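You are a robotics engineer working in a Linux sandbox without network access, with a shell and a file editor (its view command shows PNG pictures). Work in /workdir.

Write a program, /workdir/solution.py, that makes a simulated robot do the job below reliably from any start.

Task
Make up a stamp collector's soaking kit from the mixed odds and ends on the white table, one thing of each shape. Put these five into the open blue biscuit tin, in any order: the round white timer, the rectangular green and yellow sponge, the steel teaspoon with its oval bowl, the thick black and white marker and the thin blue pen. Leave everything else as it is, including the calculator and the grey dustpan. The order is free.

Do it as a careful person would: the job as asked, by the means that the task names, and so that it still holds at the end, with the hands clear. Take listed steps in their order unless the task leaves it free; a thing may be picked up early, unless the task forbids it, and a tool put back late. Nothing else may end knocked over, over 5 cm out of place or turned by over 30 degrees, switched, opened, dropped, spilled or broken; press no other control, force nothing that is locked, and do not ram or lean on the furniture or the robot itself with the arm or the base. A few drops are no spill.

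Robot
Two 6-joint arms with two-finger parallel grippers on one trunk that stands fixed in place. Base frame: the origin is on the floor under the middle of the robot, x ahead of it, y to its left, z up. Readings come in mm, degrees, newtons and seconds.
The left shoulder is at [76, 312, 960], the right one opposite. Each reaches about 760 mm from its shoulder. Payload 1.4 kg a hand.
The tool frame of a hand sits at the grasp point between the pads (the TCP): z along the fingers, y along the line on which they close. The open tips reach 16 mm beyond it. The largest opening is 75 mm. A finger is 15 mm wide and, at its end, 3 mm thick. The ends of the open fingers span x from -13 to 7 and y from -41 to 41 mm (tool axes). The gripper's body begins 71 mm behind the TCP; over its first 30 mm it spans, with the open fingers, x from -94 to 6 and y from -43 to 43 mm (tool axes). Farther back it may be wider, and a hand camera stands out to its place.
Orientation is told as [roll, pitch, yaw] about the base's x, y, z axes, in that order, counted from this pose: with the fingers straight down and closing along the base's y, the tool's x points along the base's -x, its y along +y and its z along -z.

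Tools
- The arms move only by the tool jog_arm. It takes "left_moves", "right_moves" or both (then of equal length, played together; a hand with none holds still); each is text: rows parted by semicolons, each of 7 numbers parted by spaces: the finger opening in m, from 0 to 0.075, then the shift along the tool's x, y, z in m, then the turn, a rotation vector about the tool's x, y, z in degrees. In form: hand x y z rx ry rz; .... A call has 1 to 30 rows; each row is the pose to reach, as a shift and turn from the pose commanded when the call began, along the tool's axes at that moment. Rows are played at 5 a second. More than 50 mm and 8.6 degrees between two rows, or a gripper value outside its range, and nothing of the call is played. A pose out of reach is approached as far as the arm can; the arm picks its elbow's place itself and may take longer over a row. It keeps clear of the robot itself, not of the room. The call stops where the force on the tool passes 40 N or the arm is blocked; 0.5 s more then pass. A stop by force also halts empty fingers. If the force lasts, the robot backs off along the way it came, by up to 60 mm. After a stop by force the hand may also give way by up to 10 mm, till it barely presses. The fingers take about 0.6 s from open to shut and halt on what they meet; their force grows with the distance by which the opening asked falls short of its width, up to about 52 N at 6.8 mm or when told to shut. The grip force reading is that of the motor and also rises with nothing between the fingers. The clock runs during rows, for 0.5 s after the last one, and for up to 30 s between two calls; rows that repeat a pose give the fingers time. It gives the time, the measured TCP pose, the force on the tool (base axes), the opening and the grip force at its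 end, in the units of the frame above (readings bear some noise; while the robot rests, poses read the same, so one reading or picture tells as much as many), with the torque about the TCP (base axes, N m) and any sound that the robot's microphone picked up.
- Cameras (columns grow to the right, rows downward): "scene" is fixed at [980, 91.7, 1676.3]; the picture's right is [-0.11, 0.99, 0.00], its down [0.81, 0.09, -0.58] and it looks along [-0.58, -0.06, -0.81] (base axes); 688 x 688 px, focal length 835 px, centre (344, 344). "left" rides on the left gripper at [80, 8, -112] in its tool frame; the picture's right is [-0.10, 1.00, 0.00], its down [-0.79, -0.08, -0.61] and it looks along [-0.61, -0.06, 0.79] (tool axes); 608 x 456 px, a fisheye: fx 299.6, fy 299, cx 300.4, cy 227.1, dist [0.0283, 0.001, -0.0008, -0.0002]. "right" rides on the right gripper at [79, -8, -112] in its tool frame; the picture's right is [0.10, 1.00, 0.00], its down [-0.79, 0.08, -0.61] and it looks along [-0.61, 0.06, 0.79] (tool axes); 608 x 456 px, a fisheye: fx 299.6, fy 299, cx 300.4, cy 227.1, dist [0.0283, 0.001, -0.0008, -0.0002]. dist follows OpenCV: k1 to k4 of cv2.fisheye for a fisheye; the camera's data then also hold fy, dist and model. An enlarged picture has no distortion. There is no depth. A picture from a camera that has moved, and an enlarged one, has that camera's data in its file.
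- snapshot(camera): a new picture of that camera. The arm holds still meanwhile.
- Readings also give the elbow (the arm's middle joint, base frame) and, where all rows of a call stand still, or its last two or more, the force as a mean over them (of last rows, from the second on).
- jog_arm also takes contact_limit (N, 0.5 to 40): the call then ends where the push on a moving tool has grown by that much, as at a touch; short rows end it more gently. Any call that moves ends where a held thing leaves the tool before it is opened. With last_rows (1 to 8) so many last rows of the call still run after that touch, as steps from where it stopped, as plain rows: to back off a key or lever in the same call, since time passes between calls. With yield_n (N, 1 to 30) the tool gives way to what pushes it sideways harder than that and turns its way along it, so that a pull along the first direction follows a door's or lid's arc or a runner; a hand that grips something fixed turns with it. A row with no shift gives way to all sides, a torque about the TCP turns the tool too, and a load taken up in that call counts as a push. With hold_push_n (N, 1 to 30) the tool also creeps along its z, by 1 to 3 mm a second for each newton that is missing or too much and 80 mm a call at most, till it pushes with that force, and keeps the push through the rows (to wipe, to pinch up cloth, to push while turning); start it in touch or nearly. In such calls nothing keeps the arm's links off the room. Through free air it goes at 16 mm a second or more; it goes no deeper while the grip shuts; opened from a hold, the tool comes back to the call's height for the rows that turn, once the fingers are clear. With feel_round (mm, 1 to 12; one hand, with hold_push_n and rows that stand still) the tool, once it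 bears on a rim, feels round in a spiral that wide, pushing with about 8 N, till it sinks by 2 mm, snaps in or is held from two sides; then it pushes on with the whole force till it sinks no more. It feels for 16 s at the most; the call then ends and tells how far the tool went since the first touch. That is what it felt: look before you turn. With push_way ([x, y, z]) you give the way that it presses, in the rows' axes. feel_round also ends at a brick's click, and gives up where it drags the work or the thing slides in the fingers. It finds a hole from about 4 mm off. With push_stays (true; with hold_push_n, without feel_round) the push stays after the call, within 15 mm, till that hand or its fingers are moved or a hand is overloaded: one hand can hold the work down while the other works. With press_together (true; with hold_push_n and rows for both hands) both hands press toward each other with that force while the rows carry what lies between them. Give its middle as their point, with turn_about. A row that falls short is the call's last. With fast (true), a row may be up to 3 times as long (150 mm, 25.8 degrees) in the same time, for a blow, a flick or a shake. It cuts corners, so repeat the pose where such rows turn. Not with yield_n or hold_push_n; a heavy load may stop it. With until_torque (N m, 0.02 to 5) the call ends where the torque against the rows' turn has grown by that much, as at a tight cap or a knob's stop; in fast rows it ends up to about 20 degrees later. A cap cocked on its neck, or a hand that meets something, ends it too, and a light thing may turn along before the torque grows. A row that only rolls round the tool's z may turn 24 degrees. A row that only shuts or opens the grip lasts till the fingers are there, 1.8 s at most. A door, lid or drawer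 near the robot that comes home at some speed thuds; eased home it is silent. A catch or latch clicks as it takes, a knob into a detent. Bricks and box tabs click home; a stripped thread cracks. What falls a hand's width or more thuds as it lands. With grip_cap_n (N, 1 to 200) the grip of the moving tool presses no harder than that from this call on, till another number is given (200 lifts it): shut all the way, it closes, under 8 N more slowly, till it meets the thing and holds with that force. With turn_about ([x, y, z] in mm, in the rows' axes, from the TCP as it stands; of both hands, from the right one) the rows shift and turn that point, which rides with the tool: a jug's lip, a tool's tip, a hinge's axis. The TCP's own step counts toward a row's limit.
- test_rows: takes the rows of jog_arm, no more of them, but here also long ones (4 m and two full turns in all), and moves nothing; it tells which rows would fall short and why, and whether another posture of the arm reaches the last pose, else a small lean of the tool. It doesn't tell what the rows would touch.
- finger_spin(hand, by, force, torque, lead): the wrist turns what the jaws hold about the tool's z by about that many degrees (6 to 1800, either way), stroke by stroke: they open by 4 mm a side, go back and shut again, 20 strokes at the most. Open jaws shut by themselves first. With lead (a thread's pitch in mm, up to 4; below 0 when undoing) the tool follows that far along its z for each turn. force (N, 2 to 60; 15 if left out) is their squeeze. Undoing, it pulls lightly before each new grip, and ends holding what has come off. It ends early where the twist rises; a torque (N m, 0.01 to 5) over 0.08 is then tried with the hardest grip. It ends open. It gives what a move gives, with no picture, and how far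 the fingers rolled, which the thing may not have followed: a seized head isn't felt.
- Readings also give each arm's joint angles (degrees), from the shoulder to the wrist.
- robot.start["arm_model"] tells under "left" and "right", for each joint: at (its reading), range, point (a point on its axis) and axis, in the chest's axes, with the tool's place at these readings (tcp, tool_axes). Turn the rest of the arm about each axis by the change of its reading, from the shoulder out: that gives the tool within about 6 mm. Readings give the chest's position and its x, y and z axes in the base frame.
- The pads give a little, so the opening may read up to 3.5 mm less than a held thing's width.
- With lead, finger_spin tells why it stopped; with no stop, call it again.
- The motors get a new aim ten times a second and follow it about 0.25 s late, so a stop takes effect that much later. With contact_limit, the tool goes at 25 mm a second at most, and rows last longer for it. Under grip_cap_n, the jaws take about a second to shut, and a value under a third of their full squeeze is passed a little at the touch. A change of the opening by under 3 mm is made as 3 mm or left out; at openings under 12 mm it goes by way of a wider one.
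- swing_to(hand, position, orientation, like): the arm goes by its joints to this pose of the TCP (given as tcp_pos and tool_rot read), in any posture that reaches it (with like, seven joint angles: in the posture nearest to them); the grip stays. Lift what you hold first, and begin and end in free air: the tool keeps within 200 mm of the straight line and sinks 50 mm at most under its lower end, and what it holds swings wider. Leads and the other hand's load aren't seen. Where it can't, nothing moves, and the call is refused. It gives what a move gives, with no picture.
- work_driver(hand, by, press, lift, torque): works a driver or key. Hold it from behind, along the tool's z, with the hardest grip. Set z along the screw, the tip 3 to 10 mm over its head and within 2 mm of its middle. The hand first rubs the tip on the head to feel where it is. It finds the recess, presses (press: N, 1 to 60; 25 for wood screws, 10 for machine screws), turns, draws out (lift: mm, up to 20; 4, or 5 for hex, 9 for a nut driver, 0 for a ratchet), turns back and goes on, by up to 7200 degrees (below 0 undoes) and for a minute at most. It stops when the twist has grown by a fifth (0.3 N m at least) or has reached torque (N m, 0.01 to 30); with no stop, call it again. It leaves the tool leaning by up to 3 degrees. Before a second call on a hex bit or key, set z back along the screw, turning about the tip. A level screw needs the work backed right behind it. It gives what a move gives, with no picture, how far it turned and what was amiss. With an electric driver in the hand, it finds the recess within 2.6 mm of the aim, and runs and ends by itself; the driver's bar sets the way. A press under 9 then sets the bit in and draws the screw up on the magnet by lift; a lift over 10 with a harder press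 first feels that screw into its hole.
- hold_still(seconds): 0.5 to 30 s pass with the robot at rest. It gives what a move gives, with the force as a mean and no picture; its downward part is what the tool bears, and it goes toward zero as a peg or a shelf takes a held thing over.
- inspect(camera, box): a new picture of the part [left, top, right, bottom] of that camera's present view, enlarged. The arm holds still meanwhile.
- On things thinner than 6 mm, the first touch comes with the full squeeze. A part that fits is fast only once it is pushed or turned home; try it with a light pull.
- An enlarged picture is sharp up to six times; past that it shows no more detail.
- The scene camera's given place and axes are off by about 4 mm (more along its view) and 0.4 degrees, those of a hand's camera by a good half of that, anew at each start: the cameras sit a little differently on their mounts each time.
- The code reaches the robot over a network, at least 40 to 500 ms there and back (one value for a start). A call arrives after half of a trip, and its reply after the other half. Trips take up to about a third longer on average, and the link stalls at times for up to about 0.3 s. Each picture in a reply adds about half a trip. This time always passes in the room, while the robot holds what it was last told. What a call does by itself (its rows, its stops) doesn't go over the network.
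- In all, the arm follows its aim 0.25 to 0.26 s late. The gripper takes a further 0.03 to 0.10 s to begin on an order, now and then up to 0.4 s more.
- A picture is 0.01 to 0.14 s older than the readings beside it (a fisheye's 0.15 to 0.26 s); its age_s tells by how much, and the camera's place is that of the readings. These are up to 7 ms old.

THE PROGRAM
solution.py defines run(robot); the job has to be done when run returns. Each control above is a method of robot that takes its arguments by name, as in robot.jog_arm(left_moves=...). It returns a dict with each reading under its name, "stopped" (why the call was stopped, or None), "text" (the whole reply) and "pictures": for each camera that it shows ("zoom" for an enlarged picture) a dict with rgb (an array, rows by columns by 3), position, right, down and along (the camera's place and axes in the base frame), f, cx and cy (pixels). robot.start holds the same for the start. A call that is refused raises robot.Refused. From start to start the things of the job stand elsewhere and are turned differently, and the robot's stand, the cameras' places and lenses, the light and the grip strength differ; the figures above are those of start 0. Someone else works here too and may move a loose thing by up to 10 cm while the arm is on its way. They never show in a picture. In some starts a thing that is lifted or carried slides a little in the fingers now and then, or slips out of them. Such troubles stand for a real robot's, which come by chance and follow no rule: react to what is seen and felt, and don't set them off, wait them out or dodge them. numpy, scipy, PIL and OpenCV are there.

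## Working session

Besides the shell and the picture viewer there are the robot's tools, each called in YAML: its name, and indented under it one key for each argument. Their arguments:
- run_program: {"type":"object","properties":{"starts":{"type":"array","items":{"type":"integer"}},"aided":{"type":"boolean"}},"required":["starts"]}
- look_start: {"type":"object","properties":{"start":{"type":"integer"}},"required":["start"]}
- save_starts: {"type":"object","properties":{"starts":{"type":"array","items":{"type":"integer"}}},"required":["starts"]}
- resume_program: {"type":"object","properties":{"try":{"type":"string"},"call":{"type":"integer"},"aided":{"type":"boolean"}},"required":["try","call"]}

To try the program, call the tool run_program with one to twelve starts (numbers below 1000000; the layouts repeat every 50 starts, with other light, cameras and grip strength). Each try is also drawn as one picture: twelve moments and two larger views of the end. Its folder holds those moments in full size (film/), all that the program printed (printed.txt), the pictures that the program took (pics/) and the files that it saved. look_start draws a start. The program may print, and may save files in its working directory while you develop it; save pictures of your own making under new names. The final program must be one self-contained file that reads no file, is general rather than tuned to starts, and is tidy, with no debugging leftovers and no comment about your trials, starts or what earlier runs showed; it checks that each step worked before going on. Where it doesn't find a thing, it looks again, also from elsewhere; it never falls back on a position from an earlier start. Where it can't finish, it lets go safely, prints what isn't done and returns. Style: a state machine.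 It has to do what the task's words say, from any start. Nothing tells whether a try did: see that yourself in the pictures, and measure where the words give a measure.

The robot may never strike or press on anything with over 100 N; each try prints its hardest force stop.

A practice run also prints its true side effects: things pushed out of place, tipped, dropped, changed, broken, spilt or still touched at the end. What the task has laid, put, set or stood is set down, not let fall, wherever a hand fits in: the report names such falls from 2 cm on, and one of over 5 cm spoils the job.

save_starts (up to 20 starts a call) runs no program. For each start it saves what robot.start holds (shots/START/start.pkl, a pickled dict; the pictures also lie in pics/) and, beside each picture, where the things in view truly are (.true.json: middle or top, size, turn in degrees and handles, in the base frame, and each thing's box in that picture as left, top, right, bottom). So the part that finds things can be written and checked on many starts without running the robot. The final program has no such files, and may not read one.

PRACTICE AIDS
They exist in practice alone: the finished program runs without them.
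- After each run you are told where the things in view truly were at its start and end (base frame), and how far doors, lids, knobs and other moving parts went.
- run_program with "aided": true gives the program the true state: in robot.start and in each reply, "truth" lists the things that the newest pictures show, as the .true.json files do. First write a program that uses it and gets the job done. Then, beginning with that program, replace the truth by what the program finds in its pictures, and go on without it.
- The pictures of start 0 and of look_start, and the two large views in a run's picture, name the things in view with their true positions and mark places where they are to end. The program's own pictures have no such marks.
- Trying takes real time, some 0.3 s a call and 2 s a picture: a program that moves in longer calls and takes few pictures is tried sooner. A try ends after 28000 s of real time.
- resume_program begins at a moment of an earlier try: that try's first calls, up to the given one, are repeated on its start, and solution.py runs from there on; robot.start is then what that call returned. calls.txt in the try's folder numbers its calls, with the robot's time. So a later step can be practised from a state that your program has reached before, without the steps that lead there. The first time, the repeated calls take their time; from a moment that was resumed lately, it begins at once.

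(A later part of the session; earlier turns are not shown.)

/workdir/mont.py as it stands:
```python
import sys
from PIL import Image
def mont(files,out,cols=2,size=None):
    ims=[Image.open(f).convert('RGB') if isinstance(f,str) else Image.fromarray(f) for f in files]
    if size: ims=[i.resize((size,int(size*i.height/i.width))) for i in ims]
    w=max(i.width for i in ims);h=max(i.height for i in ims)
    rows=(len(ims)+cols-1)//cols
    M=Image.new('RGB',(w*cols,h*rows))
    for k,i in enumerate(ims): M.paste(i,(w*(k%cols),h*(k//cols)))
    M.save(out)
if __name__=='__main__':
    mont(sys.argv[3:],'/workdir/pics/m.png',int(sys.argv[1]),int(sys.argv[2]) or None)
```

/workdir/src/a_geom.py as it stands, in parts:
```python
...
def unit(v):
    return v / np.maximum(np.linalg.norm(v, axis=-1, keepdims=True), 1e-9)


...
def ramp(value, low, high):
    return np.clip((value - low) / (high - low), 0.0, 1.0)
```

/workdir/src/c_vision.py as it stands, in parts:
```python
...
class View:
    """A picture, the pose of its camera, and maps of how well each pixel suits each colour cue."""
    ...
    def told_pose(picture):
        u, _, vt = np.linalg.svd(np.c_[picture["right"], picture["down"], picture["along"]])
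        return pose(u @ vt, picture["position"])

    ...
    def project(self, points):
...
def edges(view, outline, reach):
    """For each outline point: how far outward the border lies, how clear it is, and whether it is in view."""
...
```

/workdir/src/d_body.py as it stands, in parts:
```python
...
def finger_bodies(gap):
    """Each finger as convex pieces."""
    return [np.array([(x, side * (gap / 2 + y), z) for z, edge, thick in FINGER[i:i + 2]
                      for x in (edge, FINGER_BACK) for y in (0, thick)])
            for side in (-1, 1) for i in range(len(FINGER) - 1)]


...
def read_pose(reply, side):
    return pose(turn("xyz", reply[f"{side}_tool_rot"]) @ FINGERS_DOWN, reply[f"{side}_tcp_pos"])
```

```bash
cd /workdir && cat src/c_vision.py src/d_body.py lib.py
```

```text
# ---------------------------------------------------------------- seeing

SHADED_CUES = ("light", "grey", "mouth")  # parts that may be lighter or darker than what is behind them


class View:
    """A picture, the pose of its camera, and maps of how well each pixel suits each colour cue."""

    def __init__(self, picture, camera=None):
        self.picture = picture
        self.camera = self.told_pose(picture) if camera is None else camera
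        self.eye = self.camera[:3, 3]
        rgb = cv2.GaussianBlur(picture["rgb"].astype(np.float32), (0, 0), 0.7)
        level = rgb.sum(2)
        self.open = cv2.erode((cv2.blur(level, (5, 5)) > 24).astype(np.float32), np.ones((5, 5)))
        white = np.median(rgb[level > np.percentile(level, 65)], axis=0)
        self.rgb = rgb / white
        self.red, self.green, self.blue = cv2.split(np.log((self.rgb + 0.06) / 1.06))

    @staticmethod
    def told_pose(picture):
        u, _, vt = np.linalg.svd(np.c_[picture["right"], picture["down"], picture["along"]])
        return pose(u @ vt, picture["position"])

    @cached_property
    def cues(self):
        red, green, blue = self.red, self.green, self.blue
        light = (red + green + blue) / 3
        plain = ramp(np.maximum(abs(blue - green), abs(red - green)), 0.4, 0.2)
        window = int(np.clip(55 / self.pixel_size(np.r_[self.eye[:2], TABLE]) / 2.4, 7, 60)) * 2 + 1
        around = cv2.medianBlur((255 * ramp(light, -2.0, 0.5)).astype(np.uint8), window) * np.float32(2.5 / 255) - 2.0
        odd = cv2.morphologyEx(abs(light - around), cv2.MORPH_CLOSE, np.ones((window // 10 * 2 + 1,) * 2))
        blueness = ramp(np.minimum(blue - green, (blue - red) / 2), 0.1, 0.36)
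        table = ramp(light, -0.65, -0.45) * plain
        steel, tray = ramp(odd, 0.06, 0.26), ramp(light, -0.2, -0.55)
        inside = {
            "blue": blueness,
            "green": ramp(green - np.maximum(red, blue), 0.05, 0.3),
            "yellow": ramp(np.minimum(red, green) - blue, 0.15, 0.55),
            "teal": ramp(np.minimum(green, blue) - red, 0.15, 0.45) * ramp(blue - green, 0.35, 0.22),
            "dark": ramp(light, -0.75, -1.25) * plain,
            "tray": tray * ramp(light, -2.0, -1.7) * plain,
            "steel": steel * plain,
            "light": ramp(light, -0.6, -0.3) * plain,
            "grey": ramp(light, -0.25, -0.5) * plain,
            "mouth": 1 - blueness,
            "table": table * ramp(odd, 0.2, 0.1),
        }
        outside = {**inside, "steel": np.maximum(steel, 1 - table), "tray": tray,
                   **dict.fromkeys(SHADED_CUES, red)}
        return {cue: (inside[cue], outside[cue]) for cue in inside}

    def pixel_size(self, point):
        return np.linalg.norm(point - self.eye) / self.picture["f"]

    def project(self, points):
        p = self.picture
        q = (points - self.eye) @ self.camera[:3, :3]
        if p.get("model") == "fisheye":
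            radius = np.hypot(q[..., 0], q[..., 1]) + 1e-9
            angle = np.minimum(np.arctan2(radius, q[..., 2]), 1.6)
            scale = angle * (1 + sum(k * angle ** (2 * i + 2) for i, k in enumerate(p["dist"]))) / radius
        else:
            scale = 1 / np.maximum(q[..., 2], 1e-3)
        return np.stack([p["cx"] - 0.5 + p["f"] * scale * q[..., 0],
                         p["cy"] - 0.5 + p.get("fy", p["f"]) * scale * q[..., 1]], -1).astype(np.float32)

    def block(self, points, margin=5):
        """Leaves out what a convex body hides."""
        hull = cv2.convexHull(np.clip(self.project(points), -5000, 5000).astype(np.int32))
        cv2.fillConvexPoly(self.open, hull, 0.0)
        cv2.polylines(self.open, [hull], True, 0.0, 2 * margin)

    @staticmethod
    def read(image, pixels):
        return cv2.remap(image, pixels, None, cv2.INTER_LINEAR)


Outline = namedtuple("Outline", "part points normals")
Sighting = namedtuple("Sighting", "pose rows gaps match shown")


def edge_strength(cue, own, other, inner, outer):
    """How much the step from the inner to the outer samples of a cue's two maps looks like a part's border."""
    if cue in SHADED_CUES:
        step = abs(other[inner] - other[outer])
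        return own[inner] * step / (step + 0.08)
    return np.fmax(own[inner] - other[outer], 0)


def outlines(shape, at, eye, spacing):
    """Points on the visible border of each part, with outward normals square to the line of sight."""
    clouds = [apply(at, part.points) for part in shape.parts]
    ahead = unit(np.vstack(clouds).mean(0) - eye)
    across = unit(np.cross(ahead, [0.31, 0.83, 0.47]))
    axes = np.c_[across, np.cross(ahead, across), ahead]
    depth = np.linalg.norm(clouds[0].mean(0) - eye)

    def flatten(points):
        q = (points - eye) @ axes
        return (depth * q[:, :2] / np.maximum(q[:, 2:], 1.0)).astype(np.float32)

    order = np.argsort([np.linalg.norm(cloud.mean(0) - eye) for cloud in clouds])
    found, nearer = [], []
    for i in order:
        flat = flatten(clouds[i])
        loop = cv2.convexHull(flat, returnPoints=False).ravel()
        corners = clouds[i][np.r_[loop, loop[0]]]
        run = np.r_[0, np.cumsum(np.linalg.norm(np.diff(flat[np.r_[loop, loop[0]]], axis=0), axis=1))]
        count = int(np.clip(run[-1] / spacing, 8, 300 / spacing))
        along = (np.arange(count) + 0.5) * run[-1] / count
        points = np.stack([np.interp(along, run, corners[:, k]) for k in range(3)], 1)
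        side = np.searchsorted(run, along) - 1
        normals = unit(np.cross(corners[side + 1] - corners[side], points - eye))
        normals *= np.sign(np.sum(normals * (points - clouds[i].mean(0))))
        keep = np.ones(count, bool)
        for hull in nearer:
            keep &= [cv2.pointPolygonTest(hull, tuple(p), True) < 0 for p in flatten(points - 1.5 * normals).tolist()]
        nearer.append(flat[loop])
        if keep.sum() >= 3:
            found.append(Outline(shape.parts[i], points[keep], normals[keep]))
    return found


def candidates(view, shape, area, base, yaws, count):
    """The level poses on a surface at height base whose outline suits the picture best."""
    cell = max(2.0, shape.size[1] / 45)
    pad = int(1.3 * shape.size[0] / 2 / cell + shape.size[2] / cell) + 6
    height = base + shape.parts[0].points[:, 2].mean()
    tiles = np.ceil((area[1] - area[0]) / np.clip(4000 * cell / shape.size[2], 130, 400)).astype(int)
    extent = (area[1] - area[0]) / tiles
    nx, ny = np.ceil(extent / cell).astype(int)
    found = []
    for corner in area[0] + grid(range(tiles[0]), range(tiles[1])) * extent:
        middle = corner + extent / 2
        spots = corner + cell * grid(range(-pad, nx + pad), range(-pad, ny + pad))
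        pixels = view.project(np.c_[spots, np.full(len(spots), height)]).reshape(nx + 2 * pad, ny + 2 * pad, 2)
        seen = view.read(view.open, pixels) > 0.99
        if not seen.any():
            continue
        maps = {part.cue: [np.where(seen, view.read(image, pixels), np.nan) for image in view.cues[part.cue]]
                for part in shape.parts}

        def windows(points):
            spot = view.eye[:2] + (points[:, :2] - view.eye[:2]) * (view.eye[2] - height) / (view.eye[2] - points[:, 2:])
            cells = np.clip(np.round((spot - middle) / cell).astype(int) + pad, 0, 2 * pad)
            return [np.s_[i:i + nx, j:j + ny] for i, j in cells]

        best, best_yaw = np.zeros((nx, ny), np.float32), np.zeros((nx, ny))
        for yaw in yaws:
            score, weights = np.zeros((nx, ny), np.float32), 0.0
            for part, points, normals in outlines(shape, flat_pose(*middle, base, yaw), view.eye, 9.0):
                inset = min(2.5 * cell, 0.35 * np.ptp(part.points[:, 1]))
                total = np.zeros((nx, ny), np.float32)
                for i, o in zip(windows(points - inset * normals), windows(points + 2.2 * cell * normals)):
                    total += np.fmax(edge_strength(part.cue, *maps[part.cue], i, o), 0)
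                score += part.weight * np.sqrt(total / len(points))
                weights += part.weight
            score /= weights
            best_yaw[score > best] = yaw
            best = np.maximum(best, score)
        peaks = np.argwhere((best == cv2.dilate(best, np.ones((11, 11)))) & (best > 0.35))
        found += [(best[i, j], flat_pose(*(corner + cell * np.array([i, j])), base, best_yaw[i, j])) for i, j in peaks]
    return [p for _, p in sorted(found, key=lambda item: -item[0])[:count]]


def edges(view, outline, reach):
    """For each outline point: how far outward the border lies, how clear it is, and whether it is in view."""
    part, points, normals = outline
    step = max(0.5 * view.pixel_size(points.mean(0)), 0.35)
    half = int(np.ceil(reach / step)) + 5
    offsets = step * np.arange(-half, half + 1)
    pixels = view.project(points[:, None] + offsets[:, None] * normals[:, None])
    own, other, rgb, seen = (view.read(image, pixels) for image in (*view.cues[part.cue], view.rgb, view.open))
    strength = edge_strength(part.cue, own, other, np.s_[:, :-6], np.s_[:, 6:])
    strength *= np.minimum(seen[:, :-6], seen[:, 6:]) > 0.99
    slope = np.linalg.norm(rgb[:, 4:-2] - rgb[:, 2:-4], axis=2)
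    offsets = offsets[3:-3]
    peak = np.argmax(strength * np.exp(-0.3 * (offsets / reach) ** 2), 1)
    slope *= abs(offsets - offsets[peak, None]) < 4.5 * step
    crest = np.maximum(slope - 0.7 * slope.max(1, keepdims=True), 0) + 1e-12
    return (crest @ offsets / crest.sum(1), strength[np.arange(len(points)), peak],
            seen[:, half - 3:half + 4].min(1) > 0.99)


def fit(view, shape, guess, spread):
    """Moves a pose until the shape's outline lies on the picture's edges; spread is the prior of its twist."""
    at = guess
    pixel = view.pixel_size(guess[:3, 3])
    noise = max(0.6 * pixel, 0.5)
    for reach in (9.0, 7.0, 5.0, 4.0, 3.0, 2.5, 2.5):
        rows, gaps, match, weights, shown = [], [], 0.0, 1e-9, []
        for outline in outlines(shape, at, view.eye, 3.0):
            part, points, normals = outline
            gap, strength, seen = edges(view, outline, max(min(reach, 0.6 * np.ptp(part.points[:, 1])), 1.5 * pixel))
            trust = ramp(strength, 0.2, 0.55) * seen
            root = np.sqrt(part.weight * trust / (1 + (gap / max(reach / 2.5, noise)) ** 2))
            rows.append(root[:, None] * np.c_[np.radians(np.cross(points - at[:3, 3], normals)), normals])
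            gaps.append(root * gap)
            match += part.weight * np.sqrt(np.sum(trust * ramp(abs(gap), 2 * noise + 1, noise + 0.5)) * seen.mean() / len(gap))
            weights += part.weight * seen.mean()
            shown += list(seen)
        if not rows:
            return Sighting(at, np.zeros((0, 6)), np.zeros(0), 0.0, 0.0)
        rows, gaps = np.vstack(rows) / (2.5 * noise), np.concatenate(gaps) / (2.5 * noise)
        prior = np.diag(1 / np.square(spread))
        move = np.linalg.solve(rows.T @ rows + prior, rows.T @ gaps + prior @ twist_between(at, guess))
        at = nudged(at, move)
    return Sighting(at, rows, gaps - rows @ move, (match / weights) ** 2, float(np.mean(shown)))


# ---------------------------------------------------------------- the gripper's form, in tool axes

# Cuts through a finger from its tip to its root: z, the x of its slanted edge, its thickness.
FINGER = np.array([(16, -7, 3), (-11, -30, 7), (-24, -42, 12), (-34, -53, 15.5), (-44, -69, 19), (-54, -96, 23), (-68, -96, 23)])
FINGER_BACK = 7.0
HOUSING = grid((-94, 7), (-43, 43), (-84, -62))


def finger_bodies(gap):
    """Each finger as convex pieces."""
    return [np.array([(x, side * (gap / 2 + y), z) for z, edge, thick in FINGER[i:i + 2]
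                      for x in (edge, FINGER_BACK) for y in (0, thick)])
            for side in (-1, 1) for i in range(len(FINGER) - 1)]


def hand_bodies(gap):
    """The parts of a hand that its own camera sees."""
    slides = grid((-96, 7), (-gap / 2 - 23, gap / 2 + 23), (-68, -60))
    return finger_bodies(gap) + [HOUSING, slides, grid((-72, -16), (-30, 30), (-170, -84))]


def read_pose(reply, side):
    return pose(turn("xyz", reply[f"{side}_tool_rot"]) @ FINGERS_DOWN, reply[f"{side}_tcp_pos"])


import glob,pickle,json,time,sys
for f in sorted(glob.glob('/workdir/src/[a-z]_*.py')): exec(compile(open(f).read(),f,'exec'))
np.set_printoptions(suppress=True,linewidth=200,precision=1)
NAMES={'biscuit tin':TIN,'kitchen timer':TIMER,'sponge':SPONGE,'marker pen':MARKER,'pen':PEN,'teaspoon':SPOON,'dustpan':PAN,'funnel':FUNNEL}
def truth_poses(things):
    T={}
    for t in things:
        s=NAMES.get(t['name'])
        if s is None: continue
        c=t.get('centre',t.get('top'))
        if s is SPONGE:
            k=np.array(t['corners']); e=k[1]-k[0]
            if np.linalg.norm(e)<75: e=k[2]-k[1]
            T[s]=flat_pose(c[0],c[1],t['top_z']-32,np.degrees(np.arctan2(e[1],e[0])))
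        elif s is PAN:
            y=t['yaw']+180; T[s]=flat_pose(c[0]-18*np.cos(np.radians(y)),c[1]-18*np.sin(np.radians(y)),750,y)
        elif s in (TIN,FUNNEL): T[s]=flat_pose(c[0],c[1],750,0)
        else: T[s]=flat_pose(c[0],c[1],{MARKER:c[2]-10,TIMER:c[2]-17}.get(s,t['foot_top_z'][0]),t['yaw'])@pose(np.eye(3),[0,1.2 if s in(MARKER,PEN) else 0,0])
    return T
def start_truth(s):
    th=[]
    for c in ['left','right','scene']: th+=json.load(open(f'/workdir/shots/{s}/pics/000_{c}.true.json'))['things']
    T=truth_poses(th)
    if PAN not in T: T[PAN]=flat_pose(T[MARKER][0,3]-1.2,T[MARKER][1,3],750,0)
    return T
def draw(im,view,shape,at,col=(255,0,0),k=1):
    for part,p,n in outlines(shape,at,view.eye,3.0):
        for u,v in view.project(p): cv2.circle(im,(int(round((u+.5)*k-.5)),int(round((v+.5)*k-.5))),0,col,-1)
```

```bash
cd /workdir && cat dev0.py test_scene.py fing.py handerr.py; cat start0/pics/000_left.json
```

```text
import numpy as np, pickle, os, time
from scipy.spatial.transform import Rotation as Rot
R0=np.diag([-1.,1,-1])
def rot(rpy): return Rot.from_euler('xyz',rpy,degrees=True).as_matrix()@R0
def rpy(R): return Rot.from_matrix(R@R0).as_euler('xyz',degrees=True)
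AX={'left':np.array([60.,300]),'right':np.array([60.,-300])}
def orient(hand,p,tilt,roll,side=0):
    az=np.degrees(np.arctan2(p[1]-AX[hand][1],p[0]-AX[hand][0]))
    return (Rot.from_euler('z',az,degrees=True)*Rot.from_euler('y',-tilt,degrees=True)*Rot.from_euler('x',side,degrees=True)*Rot.from_euler('z',roll,degrees=True)).as_matrix()@R0
def proj(c,p):
    d=np.array(p)-c['position']; z=d@c['along']
    return c['cx']+c['f']*(d@c['right'])/z, c['cy']+c['f']*(d@c['down'])/z, z
class Arm:
    def __init__(s,robot,hand,log):
        s.r=robot;s.h=hand;s.log=log;s.gap=0.075
    def swing(s,p,R):
        r=s.r.swing_to(hand=s.h,position=[float(v) for v in p],orientation=[float(v) for v in rpy(R)]); s.p=np.array(p,float);s.R=R;s.last=r
        s.log.append(('swing',s.h,s.p.copy(),s.R.copy(),r)); return r
    def go(s,p,R=None,step=40,hold=0,**kw):
        p=np.array(p,float); R=s.R if R is None else R
        d=s.R.T@(p-s.p); w=Rot.from_matrix(s.R.T@R).as_rotvec(degrees=True)
        n=int(max(1,np.ceil(np.linalg.norm(d)/step),np.ceil(np.linalg.norm(w)/8)))
        rows=[' '.join(f'{v:.5f}' for v in [s.gap,*(d*min(k,n)/n/1000),*(w*min(k,n)/n)]) for k in range(1,n+1+hold)]
        r=s.r.jog_arm(**{s.h+'_moves':';'.join(rows)},**kw); s.p=p;s.R=R;s.last=r
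        s.log.append(('go',s.h,s.p.copy(),s.R.copy(),r)); 
        print(s.h,'cmd',np.round(p,1),'err',np.round(np.array(r[s.h+'_tcp_pos'])-p,1),np.round(Rot.from_matrix(rot(r[s.h+'_tool_rot'])@R.T).as_rotvec(degrees=True),1),r[s.h+'_force'],r['stopped'])
        return r
    def snap(s):
        r=s.r.snapshot(camera=s.h); s.log.append(('snap',s.h,s.last,r)); return r
from lib import *
ims=[]
for s in map(int,sys.argv[1:]):
    st=pickle.load(open(f'shots/{s}/start.pkl','rb'));T=start_truth(s)
    v=View(st['pictures']['scene']);im=v.picture['rgb'].copy();o=f'{s:2d}';t0=time.time()
    for sh in [TIN,TIMER,SPONGE,MARKER,PEN,SPOON,PAN,FUNNEL]:
        yaws=np.arange(0,sh.period,6.) if sh.period else [0]
        base=754 if sh in (TIMER,SPONGE,MARKER) else 750
        S=[fit(v,sh,c,[1,1,20,20,20,1]) for c in candidates(v,sh,WORK_AREA,base,yaws,5)]
        S.sort(key=lambda x:-x.match*min(1,x.shown/0.6))
        if not S: o+=f' | {sh.name[:4]} none';continue
        b=S[0];draw(im,v,sh,b.pose)
        oth=max([x.match*min(1,x.shown/0.6) for x in S if np.linalg.norm(x.pose[:3,3]-b.pose[:3,3])>25]+[0])
        e=np.linalg.norm(b.pose[:2,3]-T[sh][:2,3]) if sh in T else -1
        o+=f' | {sh.name[:4]} {b.match:.2f}/{oth:.2f} {e:3.0f}'+('!' if e>20 else ' ')
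    print(o,'%.1fs'%(time.time()-t0),flush=True);ims.append(im)
from mont import mont
mont(ims[:4],'pics/m.png',2)
from lib import *
V=[]
for s in range(30):
    st=pickle.load(open(f'shots/{s}/start.pkl','rb'))
    for h in('left','right'):
        p=st['pictures'][h];v=View(p,np.linalg.inv(read_pose(st,h))@View.told_pose(p));V.append((s,h,v,st[h+'_finger_gap']))
for h in ('left','right'):
    print(h,np.mean([v.eye for s,hh,v,g in V if hh==h],0),np.std([v.eye for s,hh,v,g in V if hh==h],0))
def fshape(gap):
    return Shape('f',tuple(Part(b,'grey',1) for b in finger_bodies(gap)),(1,1,1),0,0)
ims=[]
for s,h,v,g in V[:2]+V[8:10]+V[20:22]:
    k=3;im=cv2.resize((255*(v.picture['rgb']/255.)**.6).astype('u1'),None,fx=k,fy=k,interpolation=cv2.INTER_CUBIC)
    for b in finger_bodies(g):
        hull=cv2.convexHull(((v.project(b)+.5)*k-.5).astype('i'));cv2.polylines(im,[hull],True,(255,0,0),1)
    ims.append(im[165*k:275*k,155*k:455*k])
from mont import mont
mont(ims,'pics/m.png',2)
from lib import *
def hand_view(pic,reply,h,err=np.zeros(6)):
    tool=read_pose(reply,h); cam=View.told_pose(pic); true=nudged(tool,err)
    v=View(pic,true@np.linalg.inv(tool)@cam)
    for b in hand_bodies(reply[h+'_finger_gap']): v.block(apply(true,b))
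    return v,true
def solve_err(pic,reply,h,T,err):
    for it in range(3):
        v,true=hand_view(pic,reply,h,err);A=[];b=[];used=[]
        for sh,p in T.items():
            if sh in (SPOON,PAN,FUNNEL): continue
            w=35 if it==0 else 8
            C=candidates(v,sh,np.array([p[:2,3]-w,p[:2,3]+w]),p[2,3],[yaw_of(p)+d for d in ((-5,0,5) if sh.period else (0,))],2)
            S=[fit(v,sh,c,[4,4,8,15,15,8]) for c in C]
            S=[s for s in S if s.match>0.45 and s.shown>0.5]
            if not S: continue
            s=max(S,key=lambda s:s.match);used.append((sh,s))
            d=twist_between(s.pose,p)
            if not sh.period: d[:3]=np.degrees(np.cross(s.pose[:3,2],UP)); 
            arm=s.pose[:3,3]-true[:3,3]
            G=np.eye(6);G[3:,:3]=np.radians(np.cross(np.eye(3),arm).T)
            A.append(-s.rows@G);b.append(s.gaps-s.rows@d)
        if not A: return err,np.ones(6)*99,used,v
        A=np.vstack(A);b=np.concatenate(b);P=np.diag(1/np.array([5,5,5,15,15,15.])**2)
        Hh=A.T@A+P;x=np.linalg.solve(Hh,A.T@b-P@err);tool=read_pose(reply,h)
        err=twist_between(tool,nudged(true,x))
    return err,np.sqrt(np.diag(np.linalg.inv(Hh))),used,hand_view(pic,reply,h,err)[0]
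if __name__=='__main__':
  ims=[];out=[]
  for run in sys.argv[1:]:
    log=pickle.load(open(run+'/log.pkl','rb'));print(run);last={'left':np.zeros(6),'right':np.zeros(6)}
    for e in log:
        if e[0]!='snap': continue
        h=e[1];r=e[2];pic=e[3]['pictures'][h];T=truth_poses(e[3]['truth'])
        err,sd,used,v=solve_err(pic,r,h,T,last[h])
        M=read_pose(r,h)[:3,:3];q=np.array(r[h+'_joint angles'])[[0,1,3,4,5,6]]
        if sd[:3].max()<1: last[h]=err
        out.append((run,h,q,err,sd,M,np.array(r[h+'_tcp_pos'])))
        print(h[0],q.astype(int),'w',err[:3],'wtool',M.T@err[:3],'t',err[3:],'sd %.1f %.1f'%(sd[:3].max(),sd[3:].max()),''.join(s.name[0]+'%d'%(10*x.match) for s,x in used))
        im=pic['rgb'].copy();im[v.open<.5]//=2
        for sh,p in T.items(): draw(im,v,sh,p)
        ims.append(im)
  pickle.dump(out,open('errs.pkl','wb'))
  from mont import mont
  mont(ims[1::8][:6],'pics/m.png',3)
{"position": [165.9, 489.1, 1135.8], "right": [0.091, 0.9958, 0.013], "down": [0.7875, -0.0799, 0.6111], "along": [0.6096, -0.0454, -0.7914], "f": 299.6, "cx": 300.4, "cy": 227.1, "fy": 299.0, "dist": [0.0283, 0.001, -0.0008, -0.0002], "model": "fisheye", "age_s": 0.168}
```

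```bash
cd /workdir && (python3 test_scene.py $(seq 0 14) > /tmp/a.txt & python3 test_scene.py $(seq 15 29) > /tmp/b.txt; wait); cat /tmp/a.txt /tmp/b.txt
```

```text
 0 | bisc 0.76/0.24   3  | time 0.99/0.32   5  | spon 0.99/0.40   5  | mark 0.89/0.42   4  | pen 0.94/0.31   3  | teas 0.56/0.37   2  | dust 0.54/0.25   5  | jar  0.42/0.06  -1  4.0s
 1 | bisc 0.84/0.04   7  | time 0.96/0.51   7  | spon 1.00/0.00   8  | mark 0.97/0.48   7  | pen 0.92/0.30   7  | teas 0.43/0.41 318! | dust 0.43/0.22   9  | jar  0.50/0.00  -1  4.3s
 2 | bisc 0.89/0.14   7  | time 0.97/0.36   6  | spon 0.82/0.16   8  | mark 0.92/0.47   5  | pen 0.96/0.45   9  | teas 0.43/0.37 300! | dust 0.53/0.20   8  | jar  0.51/0.00  -1  4.6s
 3 | bisc 0.86/0.16   6  | time 0.94/0.59   4  | spon 0.99/0.00   4  | mark 0.75/0.30   5  | pen 0.68/0.43   6  | teas 0.64/0.46   5  | dust 0.59/0.16   5  | jar  0.52/0.00  -1  4.7s
 4 | bisc 0.88/0.20   5  | time 0.92/0.51   4  | spon 0.82/0.00   4  | mark 0.92/0.46   6  | pen 0.95/0.34   6  | teas 0.56/0.40   7  | dust 0.67/0.21   6  | jar  0.48/0.00  -1  4.4s
 5 | bisc 0.81/0.18   2  | time 0.98/0.45   1  | spon 0.98/0.19   2  | mark 0.88/0.33   1  | pen 0.93/0.17   2  | teas 0.46/0.39 357! | dust 0.52/0.23   1  | jar  0.60/0.10  -1  4.3s
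 6 | bisc 0.84/0.10   8  | time 0.91/0.53  13  | spon 0.88/0.29  12  | mark 0.77/0.38  12  | pen 0.96/0.38   8  | teas 0.54/0.43  19  | dust 0.37/0.11  16  | jar  0.81/0.00  -1  4.4s
 7 | bisc 0.85/0.09  11  | time 0.89/0.37   9  | spon 0.93/0.00   9  | mark 0.98/0.48   9  | pen 0.95/0.36  12  | teas 0.53/0.46 405! | dust 0.66/0.19   8  | jar  0.45/0.00  -1  4.5s
 8 | bisc 0.80/0.10   6  | time 0.96/0.53   7  | spon 0.99/0.26   8  | mark 0.90/0.39   7  | pen 0.95/0.18   5  | teas 0.64/0.48   4  | dust 0.47/0.20   8  | jar  0.84/0.12  -1  4.9s
 9 | bisc 0.88/0.14   2  | time 0.97/0.30   3  | spon 0.99/0.18   4  | mark 0.94/0.40   2  | pen 0.81/0.29   3  | teas 0.54/0.51   8  | dust 0.50/0.23   3  | jar  0.57/0.10  -1  4.7s
10 | bisc 0.81/0.10   0  | time 0.95/0.49   2  | spon 0.99/0.29   2  | mark 0.90/0.42   2  | pen 0.95/0.36   1  | teas 0.52/0.48 263! | dust 0.31/0.22   4  | jar  0.78/0.13  -1  5.0s
11 | bisc 0.75/0.18   6  | time 0.97/0.49   8  | spon 0.81/0.18   6  | mark 0.93/0.41   7  | pen 0.99/0.34   6  | teas 0.53/0.47 312! | dust 0.45/0.24  12  | jar  0.64/0.00  -1  4.7s
12 | bisc 0.84/0.10  14  | time 0.92/0.47  11  | spon 0.95/0.26  11  | mark 0.83/0.43  11  | pen 0.93/0.39  17  | teas 0.56/0.45  15  | dust 0.54/0.24  10  | jar  0.53/0.00  -1  4.8s
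13 | bisc 0.76/0.12   8  | time 0.96/0.47  11  | spon 0.99/0.33  11  | mark 0.88/0.40  10  | pen 0.92/0.31   9  | teas 0.47/0.45  12  | dust 0.49/0.20  11  | jar  0.65/0.13  -1  5.0s
14 | bisc 0.87/0.11  11  | time 0.97/0.40  11  | spon 0.93/0.19  10  | mark 0.91/0.43  11  | pen 0.80/0.39  14  | teas 0.40/0.40 268! | dust 0.34/0.15  17  | jar  0.50/0.00  -1  4.7s
15 | bisc 0.79/0.13   4  | time 0.97/0.43   5  | spon 1.00/0.22   4  | mark 0.93/0.48   5  | pen 0.92/0.30   7  | teas 0.43/0.41  15  | dust 0.53/0.22   4  | jar  0.61/0.06  -1  3.9s
16 | bisc 0.85/0.13   8  | time 0.87/0.58   5  | spon 0.99/0.19   6  | mark 0.82/0.42   7  | pen 0.79/0.37  11  | teas 0.51/0.47  14  | dust 0.50/0.16   7  | jar  0.54/0.00  -1  4.2s
17 | bisc 0.85/0.12  11  | time 0.99/0.39  11  | spon 1.00/0.11  11  | mark 0.97/0.51  10  | pen 0.89/0.19  11  | teas 0.46/0.40  12  | dust 0.56/0.25  10  | jar  0.57/0.00   9  4.5s
18 | bisc 0.89/0.14   5  | time 0.94/0.53   8  | spon 0.98/0.27   7  | mark 0.97/0.43   8  | pen 0.91/0.38   6  | teas 0.36/0.27 368! | dust 0.45/0.11   8  | jar  0.60/0.00  -1  4.6s
19 | bisc 0.77/0.13   3  | time 0.94/0.56   6  | spon 0.98/0.28   6  | mark 0.91/0.41   6  | pen 0.97/0.32   1  | teas 0.48/0.45 522! | dust 0.48/0.11   6  | jar  0.80/0.15  -1  4.7s
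20 | bisc 0.72/0.15  10  | time 0.92/0.51  10  | spon 0.99/0.16   9  | mark 0.81/0.32  10  | pen 0.97/0.33   9  | teas 0.71/0.48  10  | dust 0.65/0.28   9  | jar  0.76/0.00  -1  4.4s
21 | bisc 0.74/0.13   7  | time 0.96/0.43  14  | spon 0.94/0.00  12  | mark 0.91/0.43  12  | pen 0.91/0.29   6  | teas 0.50/0.44   8  | dust 0.44/0.21  15  | jar  0.54/0.08   3  4.3s
22 | bisc 0.78/0.14  11  | time 0.94/0.54  13  | spon 0.99/0.14  12  | mark 0.89/0.30  12  | pen 0.98/0.33  11  | teas 0.69/0.51   9  | dust 0.53/0.18  13  | jar  0.76/0.08  -1  5.2s
23 | bisc 0.86/0.13   4  | time 0.97/0.51   4  | spon 0.94/0.24   4  | mark 0.92/0.45   4  | pen 0.88/0.11   5  | teas 0.48/0.44  12  | dust 0.45/0.27   3  | jar  0.53/0.00  -1  5.1s
24 | bisc 0.86/0.16   2  | time 0.98/0.34   5  | spon 1.00/0.26   4  | mark 0.92/0.42   4  | pen 0.86/0.31   5  | teas 0.44/0.39   5  | dust 0.44/0.19   8  | jar  0.61/0.09  -1  5.0s
25 | bisc 0.78/0.14   4  | time 0.96/0.48   2  | spon 0.93/0.20   1  | mark 0.88/0.38   1  | pen 0.94/0.15   5  | teas 0.50/0.50 525! | dust 0.61/0.18   1  | jar  0.82/0.07   0  4.9s
26 | bisc 0.85/0.10  12  | time 0.93/0.24  10  | spon 0.94/0.00  10  | mark 0.95/0.47  11  | pen 0.81/0.31  13  | teas 0.51/0.46 444! | dust 0.52/0.18  13  | jar  0.61/0.00  -1  5.1s
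27 | bisc 0.89/0.13   6  | time 0.98/0.43   5  | spon 0.95/0.15   6  | mark 0.94/0.50   5  | pen 0.85/0.32   6  | teas 0.50/0.40   2  | dust 0.50/0.24   5  | jar  none 4.9s
28 | bisc 0.83/0.09  10  | time 0.95/0.48   8  | spon 1.00/0.00  10  | mark 0.94/0.47   8  | pen 0.76/0.21  14  | teas 0.47/0.46  11  | dust 0.60/0.31  10  | jar  0.58/0.00  15  4.8s
29 | bisc 0.86/0.12  12  | time 0.98/0.46  10  | spon 0.99/0.32  11  | mark 0.97/0.44  10  | pen 0.88/0.34  13  | teas 0.46/0.38 146! | dust 0.46/0.16  10  | jar  0.53/0.29  -1  4.9s
```

View /workdir/start0/pics/000_scene.png

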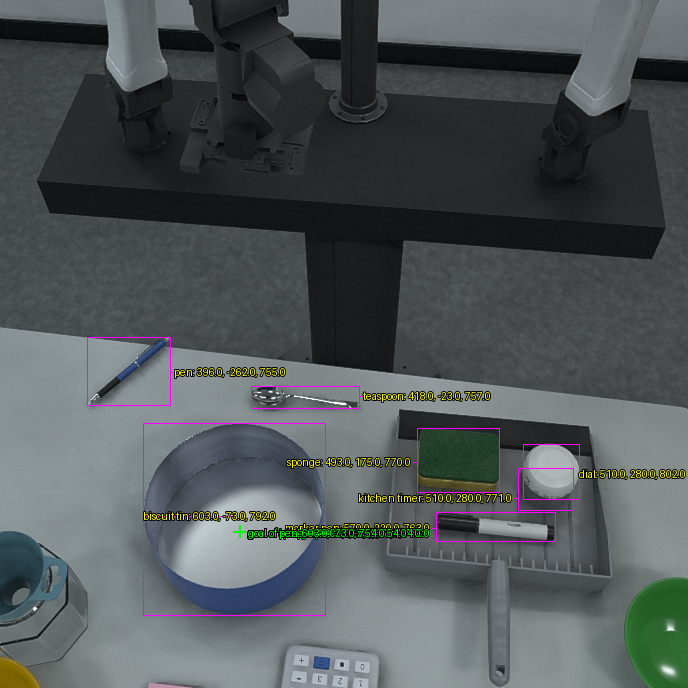

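View /workdir/start0/pics/000_right.png

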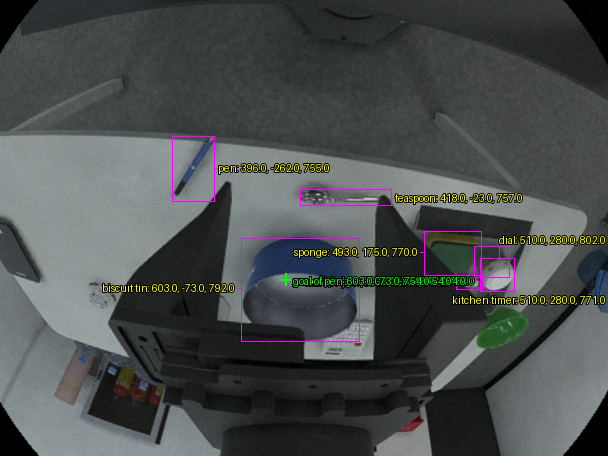

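```bash
cd /workdir && cat > fing2.py <<'EOF'
from lib import *
V=[]
for s in (0,4,10,3):
    st=pickle.load(open(f'shots/{s}/start.pkl','rb'))
    for h in('left','right'):
        p=st['pictures'][h];v=View(p,np.linalg.inv(read_pose(st,h))@View.told_pose(p));V.append((s,h,v,st[h+'_finger_gap']))
log=pickle.load(open('runs/004_start4/log.pkl','rb'))
S=[e for e in log if e[0]=='snap']
ims=[]
for e in (S[3],S[15]):
    h=e[1];p=e[3]['pictures'][h];v=View(p,np.linalg.inv(read_pose(e[2],h))@View.told_pose(p));g=e[2][h+'_finger_gap']
    k=4;im=cv2.resize((255*(v.picture['rgb']/255.)**.5).astype('u1'),None,fx=k,fy=k,interpolation=cv2.INTER_CUBIC)
    for b in finger_bodies(g):
        hull=cv2.convexHull(((v.project(b)+.5)*k-.5).astype('i'));cv2.polylines(im,[hull],True,(255,0,0),1)
    ims.append(im[165*k:365*k,100*k:510*k])
from mont import mont
cv2.imwrite('pics/m.png',np.vstack(ims)[...,::-1])
EOF
python3 fing2.py; cat mont.py
```

```text
import sys
from PIL import Image
def mont(files,out,cols=2,size=None):
    ims=[Image.open(f).convert('RGB') if isinstance(f,str) else Image.fromarray(f) for f in files]
    if size: ims=[i.resize((size,int(size*i.height/i.width))) for i in ims]
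    w=max(i.width for i in ims);h=max(i.height for i in ims)
    rows=(len(ims)+cols-1)//cols
    M=Image.new('RGB',(w*cols,h*rows))
    for k,i in enumerate(ims): M.paste(i,(w*(k%cols),h*(k//cols)))
    M.save(out)
if __name__=='__main__':
    mont(sys.argv[3:],'/workdir/pics/m.png',int(sys.argv[1]),int(sys.argv[2]) or None)
```

View /workdir/pics/m.png

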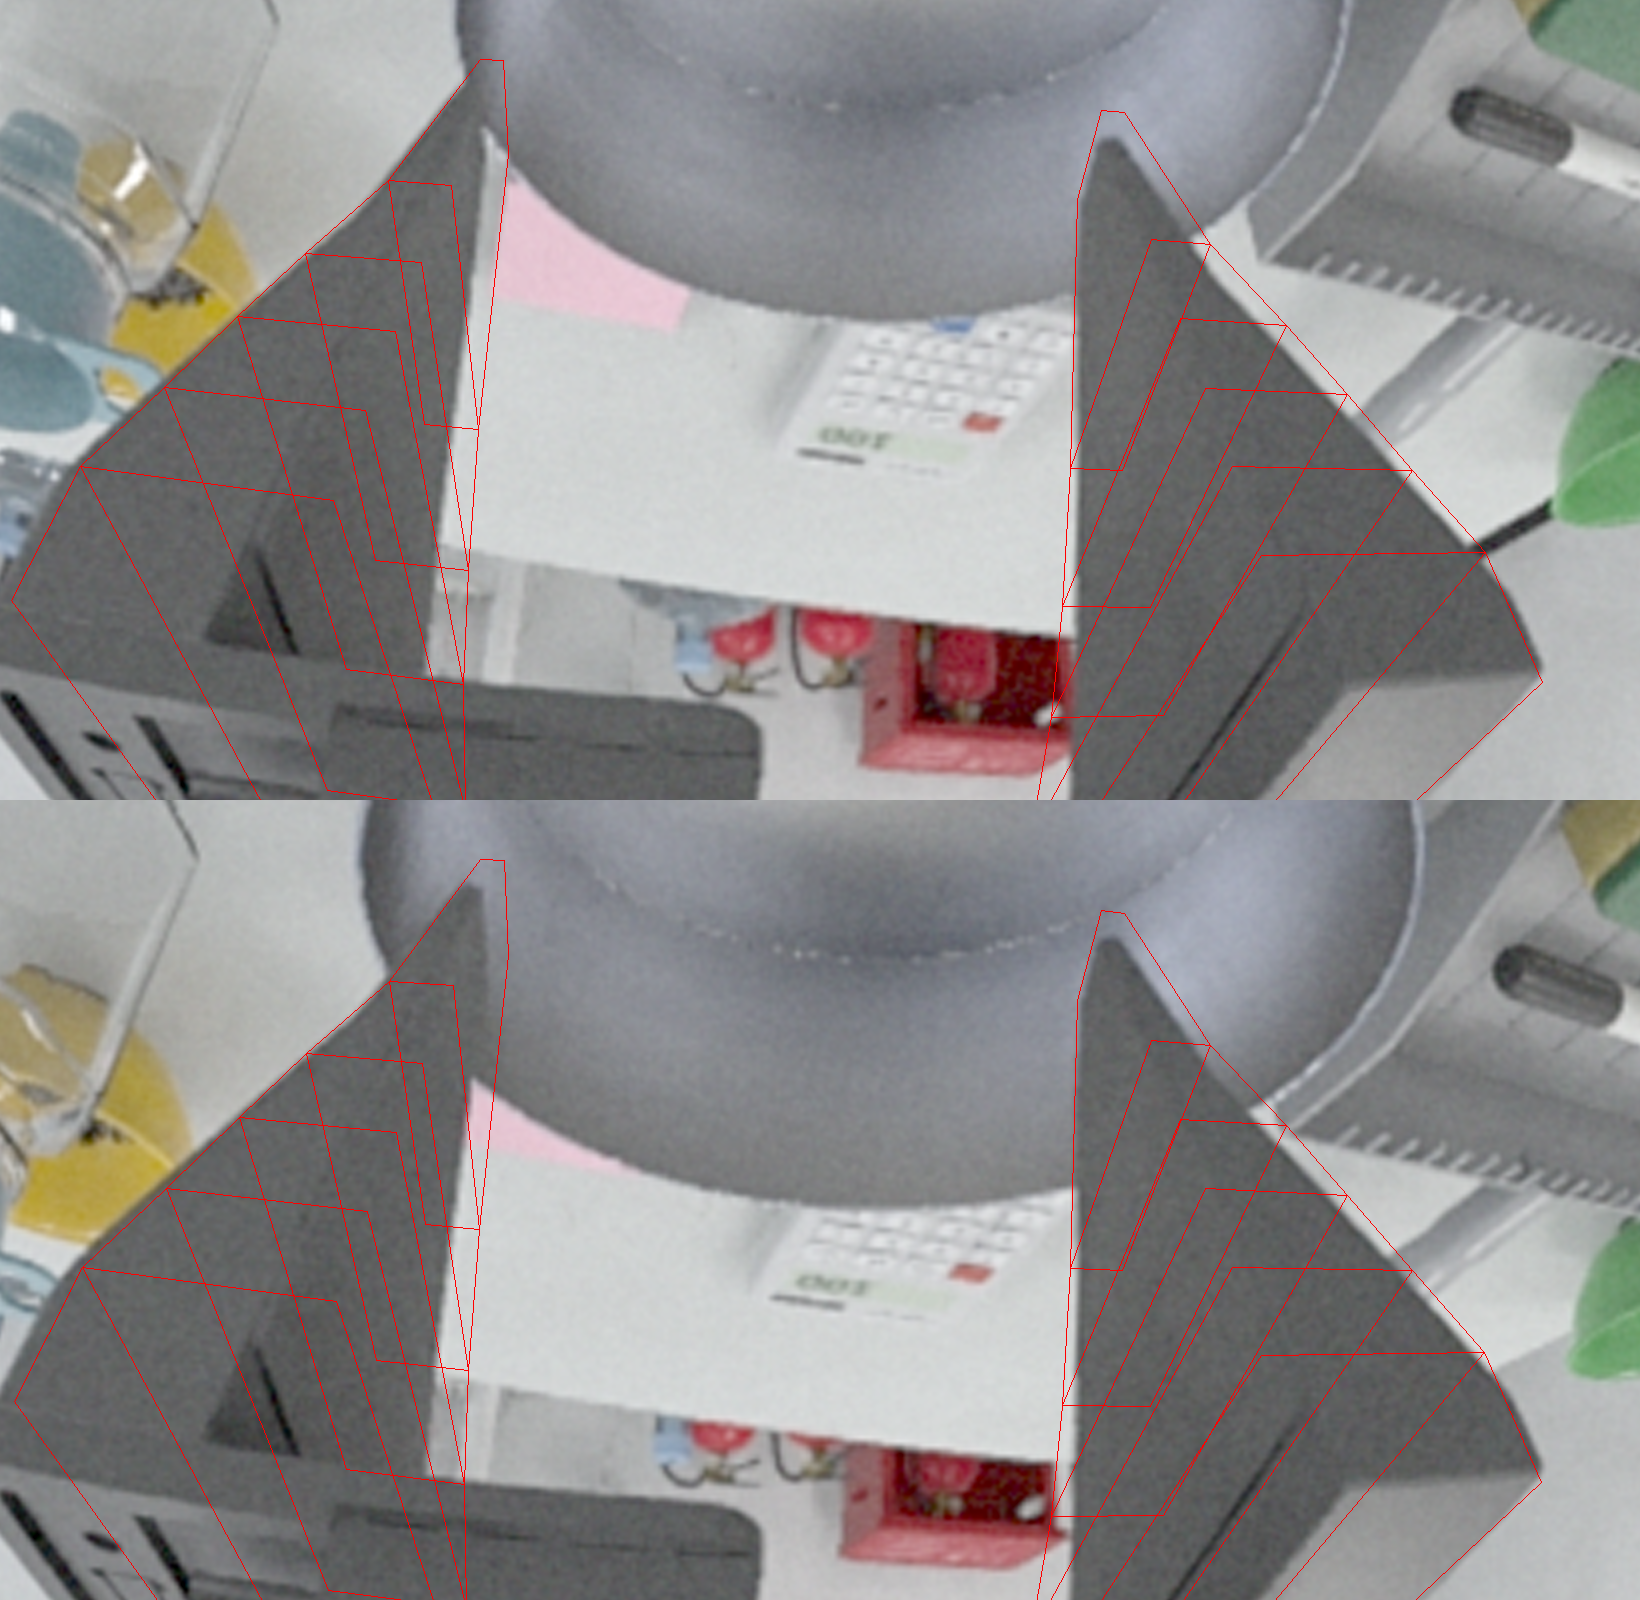

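```bash
cd /workdir && cat > fing3.py <<'EOF'
from lib import *
from scipy.optimize import least_squares
V=[]
for s in range(30):
    st=pickle.load(open(f'shots/{s}/start.pkl','rb'))
    for h in('left','right'):
        p=st['pictures'][h];v=View(p,np.linalg.inv(read_pose(st,h))@View.told_pose(p))
        light=(v.red+v.green+v.blue)/3
        v.__dict__['cues']={'finger':(ramp(light,-0.7,-1.2),light)}
        del v.red,v.green,v.blue
        V.append((s,h,v,st[h+'_finger_gap']))
import lib
lib.SHADED_CUES=('finger',)
Z=np.array([14,5,-11,-24,-34,-44,-54.])
def outline(par,gap,shift,eye):
    z=Z.copy();z[0]=par[0];edge=par[1:8];thick=par[8:15]
    P=[];N=[]
    for side in(-1,1):
        c=np.vstack([np.c_[np.full(7,7.),gap/2+thick,z][::-1],[[7,gap/2+par[15],z[0]]],np.c_[edge,np.full(7,gap/2+par[15]),z][:6]])*[1,side,1]+shift
        t=(np.arange(4)+.5)/4
        p=(c[:-1,None]+t[:,None]*np.diff(c,axis=0)[:,None]).reshape(-1,3)
        n=side*unit(np.cross(np.repeat(np.diff(c,axis=0),4,0),p-eye))
        P.append(p);N.append(n)
    return np.vstack(P),np.vstack(N)
par=np.r_[14,np.interp(-Z,-FINGER[:,0],FINGER[:,1]),np.interp(-Z,-FINGER[:,0],FINGER[:,2]),0]
par0=par.copy()
shifts=np.zeros((60,3))
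part=Part(None,'finger',1)
p,n=outline(par,75,0,V[0][2].eye);print(n[[0,30,45]])
for it,reach in enumerate((6,5,4,3,2,2,1.5,1.5)):
    data=[]
    for i,(s,h,v,g) in enumerate(V):
        for k in range(2):
            p,n=outline(par,g,shifts[i],v.eye)
            gap,st,seen=edges(v,Outline(part,p,n),reach)
            w=np.sqrt(ramp(st,.3,.6)*seen/(1+(gap/(reach/3))**2))
            A=w[:,None]*n/0.6;d=np.linalg.solve(A.T@A+np.eye(3)/2.5**2,A.T@(w*gap/0.6)-shifts[i]/2.5**2)
            tgt=p+gap[:,None]*n
            shifts[i]+=d
        data.append((tgt,w))
    def res(x):
        o=[]
        sh=x[16:].reshape(-1,3)
        for i,(s,h,v,g) in enumerate(V):
            p,n=outline(x[:16],g,sh[i],v.eye);o.append(data[i][1]*np.sum((data[i][0]-p)*n,1)/0.6)
        return np.r_[np.concatenate(o),x[16:]/2.3,(x[:16]-par0)/3]
    if it>=2:
        from scipy.sparse import lil_matrix
        m=len(data[0][1]);S=lil_matrix((60*m+180+16,196),dtype=int);S[:,:16]=1
        for i in range(60): S[i*m:(i+1)*m,16+3*i:19+3*i]=1
        for i in range(180): S[60*m+i,16+i]=1
        r=least_squares(res,np.r_[par,shifts.ravel()],jac_sparsity=S,max_nfev=8)
        par=r.x[:16];shifts=r.x[16:].reshape(-1,3)
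        print(it,'rms',0.6*np.sqrt(np.sum(r.fun[:60*m]**2)/sum((d[1]**2).sum() for d in data)),par)
np.set_printoptions(precision=2)
print(shifts[0::2].mean(0),shifts[1::2].mean(0),shifts.std(0));print(shifts[[0,1,8,9,20,21]])
print(np.mean([d[1] for d in data],0).reshape(2,-1,4).mean(2))
ims=[]
for i in (0,9,20,33,41,58):
    s,h,v,g=V[i];k=3;im=cv2.resize((255*(v.picture['rgb']/255.)**.6).astype('u1'),None,fx=k,fy=k,interpolation=cv2.INTER_CUBIC)
    for u,w in v.project(outline(par,g,shifts[i],v.eye)[0]): cv2.circle(im,(int((u+.5)*k),int((w+.5)*k)),1,(255,0,0),-1)
    ims.append(im[165*k:325*k,130*k:480*k])
from mont import mont
mont(ims,'pics/m.png',2,800)
EOF
python3 fing3.py
```

```text
[[-0.8  0.6 -0.2]
 [-0.  -0.9 -0.3]
 [ 0.2 -1.  -0.2]]
2 rms 0.9170581853409889 [  9.7 -16.5 -21.  -33.6 -42.1 -50.1 -65.8 -96.    1.4   3.2   6.6  11.7  15.8  20.   22.3   1.7]
3 rms 0.5958606090489144 [ 11.2 -19.2 -24.4 -35.9 -44.1 -50.7 -67.8 -96.   -3.6   2.8   5.7  11.1  15.1  19.4  22.7   2.2]
4 rms 0.4148231250183115 [ 12.1 -19.8 -25.6 -36.9 -45.1 -51.1 -68.1 -96.   -4.1   2.8   5.5  10.8  14.9  19.2  22.8   2.4]
5 rms 0.40207278341543856 [ 12.1 -20.1 -26.  -37.2 -45.5 -51.3 -67.1 -96.   -3.9   2.7   5.3  10.6  14.7  19.   22.7   2.5]
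6 rms 0.32940194715573334 [ 12.  -19.7 -25.6 -36.7 -45.1 -50.8 -65.7 -96.   -3.1   2.7   5.3  10.5  14.7  18.9  22.7   2.5]
7 rms 0.3220686681078963 [ 12.3 -19.5 -25.6 -36.7 -45.1 -50.7 -65.3 -96.   -2.1   2.8   5.4  10.5  14.8  19.   22.9   2.5]
[-0.72 -0.97  1.04] [ 1.72 -0.18 -1.13] [2.51 1.54 2.87]
[[ 0.51 -0.04 -0.93]
 [ 1.25  2.49 -0.96]
 [-2.76 -1.92  0.94]
 [ 1.89 -0.9  -5.56]
 [ 0.21  0.56  0.89]
 [ 0.49 -0.48  0.69]]
[[0.59 0.65 0.69 0.71 0.68 0.38 0.52 0.29 0.58 0.75 0.88 0.71 0.42]
 [0.52 0.53 0.55 0.57 0.69 0.4  0.43 0.18 0.29 0.45 0.55 0.55 0.37]]
```

```bash
cd /workdir && sed -i 's/n=side\*unit/n=-side*unit/' fing3.py && python3 fing3.py
```

```text
[[ 0.8 -0.6  0.2]
 [ 0.   0.9  0.3]
 [-0.2  1.   0.2]]
2 rms 0.4840884950988713 [ 15.1  -6.  -15.7 -26.6 -34.9 -42.8 -65.7 -96.    3.    4.8   7.7  13.3  17.3  21.8  24.5   0.4]
3 rms 0.30318255838586977 [ 16.7  -5.  -16.  -26.6 -34.9 -41.3 -66.1 -96.    2.9   5.    8.   13.6  17.7  22.1  25.    0.4]
4 rms 0.2383998906618064 [ 16.8  -4.6 -15.7 -26.3 -34.6 -40.9 -64.2 -96.    2.9   5.    8.   13.6  17.7  22.1  25.1   0.4]
5 rms 0.2377853342959922 [ 16.9  -4.5 -15.6 -26.2 -34.6 -40.7 -63.  -96.    2.9   5.    8.   13.7  17.8  22.1  25.1   0.4]
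6 rms 0.20737082388679132 [ 16.7  -4.5 -15.4 -26.  -34.4 -40.5 -61.4 -96.    2.9   5.    7.9  13.5  17.6  22.   25.1   0.3]
7 rms 0.20424047081018112 [ 16.5  -4.4 -15.3 -25.9 -34.3 -40.4 -59.5 -96.    2.9   4.9   7.9  13.5  17.6  21.9  25.    0.3]
[-1.25  0.07 -0.56] [-0.48 -0.3  -1.26] [2.28 1.34 2.61]
[[-1.87  0.11 -0.76]
 [-1.16  2.36 -0.48]
 [-1.55  0.3  -4.36]
 [-0.44 -1.09 -5.9 ]
 [-2.38  0.47  1.72]
 [-1.79 -0.55  0.95]]
[[0.8  0.94 0.96 0.94 0.97 0.98 0.88 0.94 0.97 0.98 0.92 0.83 0.41]
 [0.8  0.95 0.95 0.94 0.96 0.98 0.91 0.86 0.82 0.9  0.91 0.81 0.38]]
```

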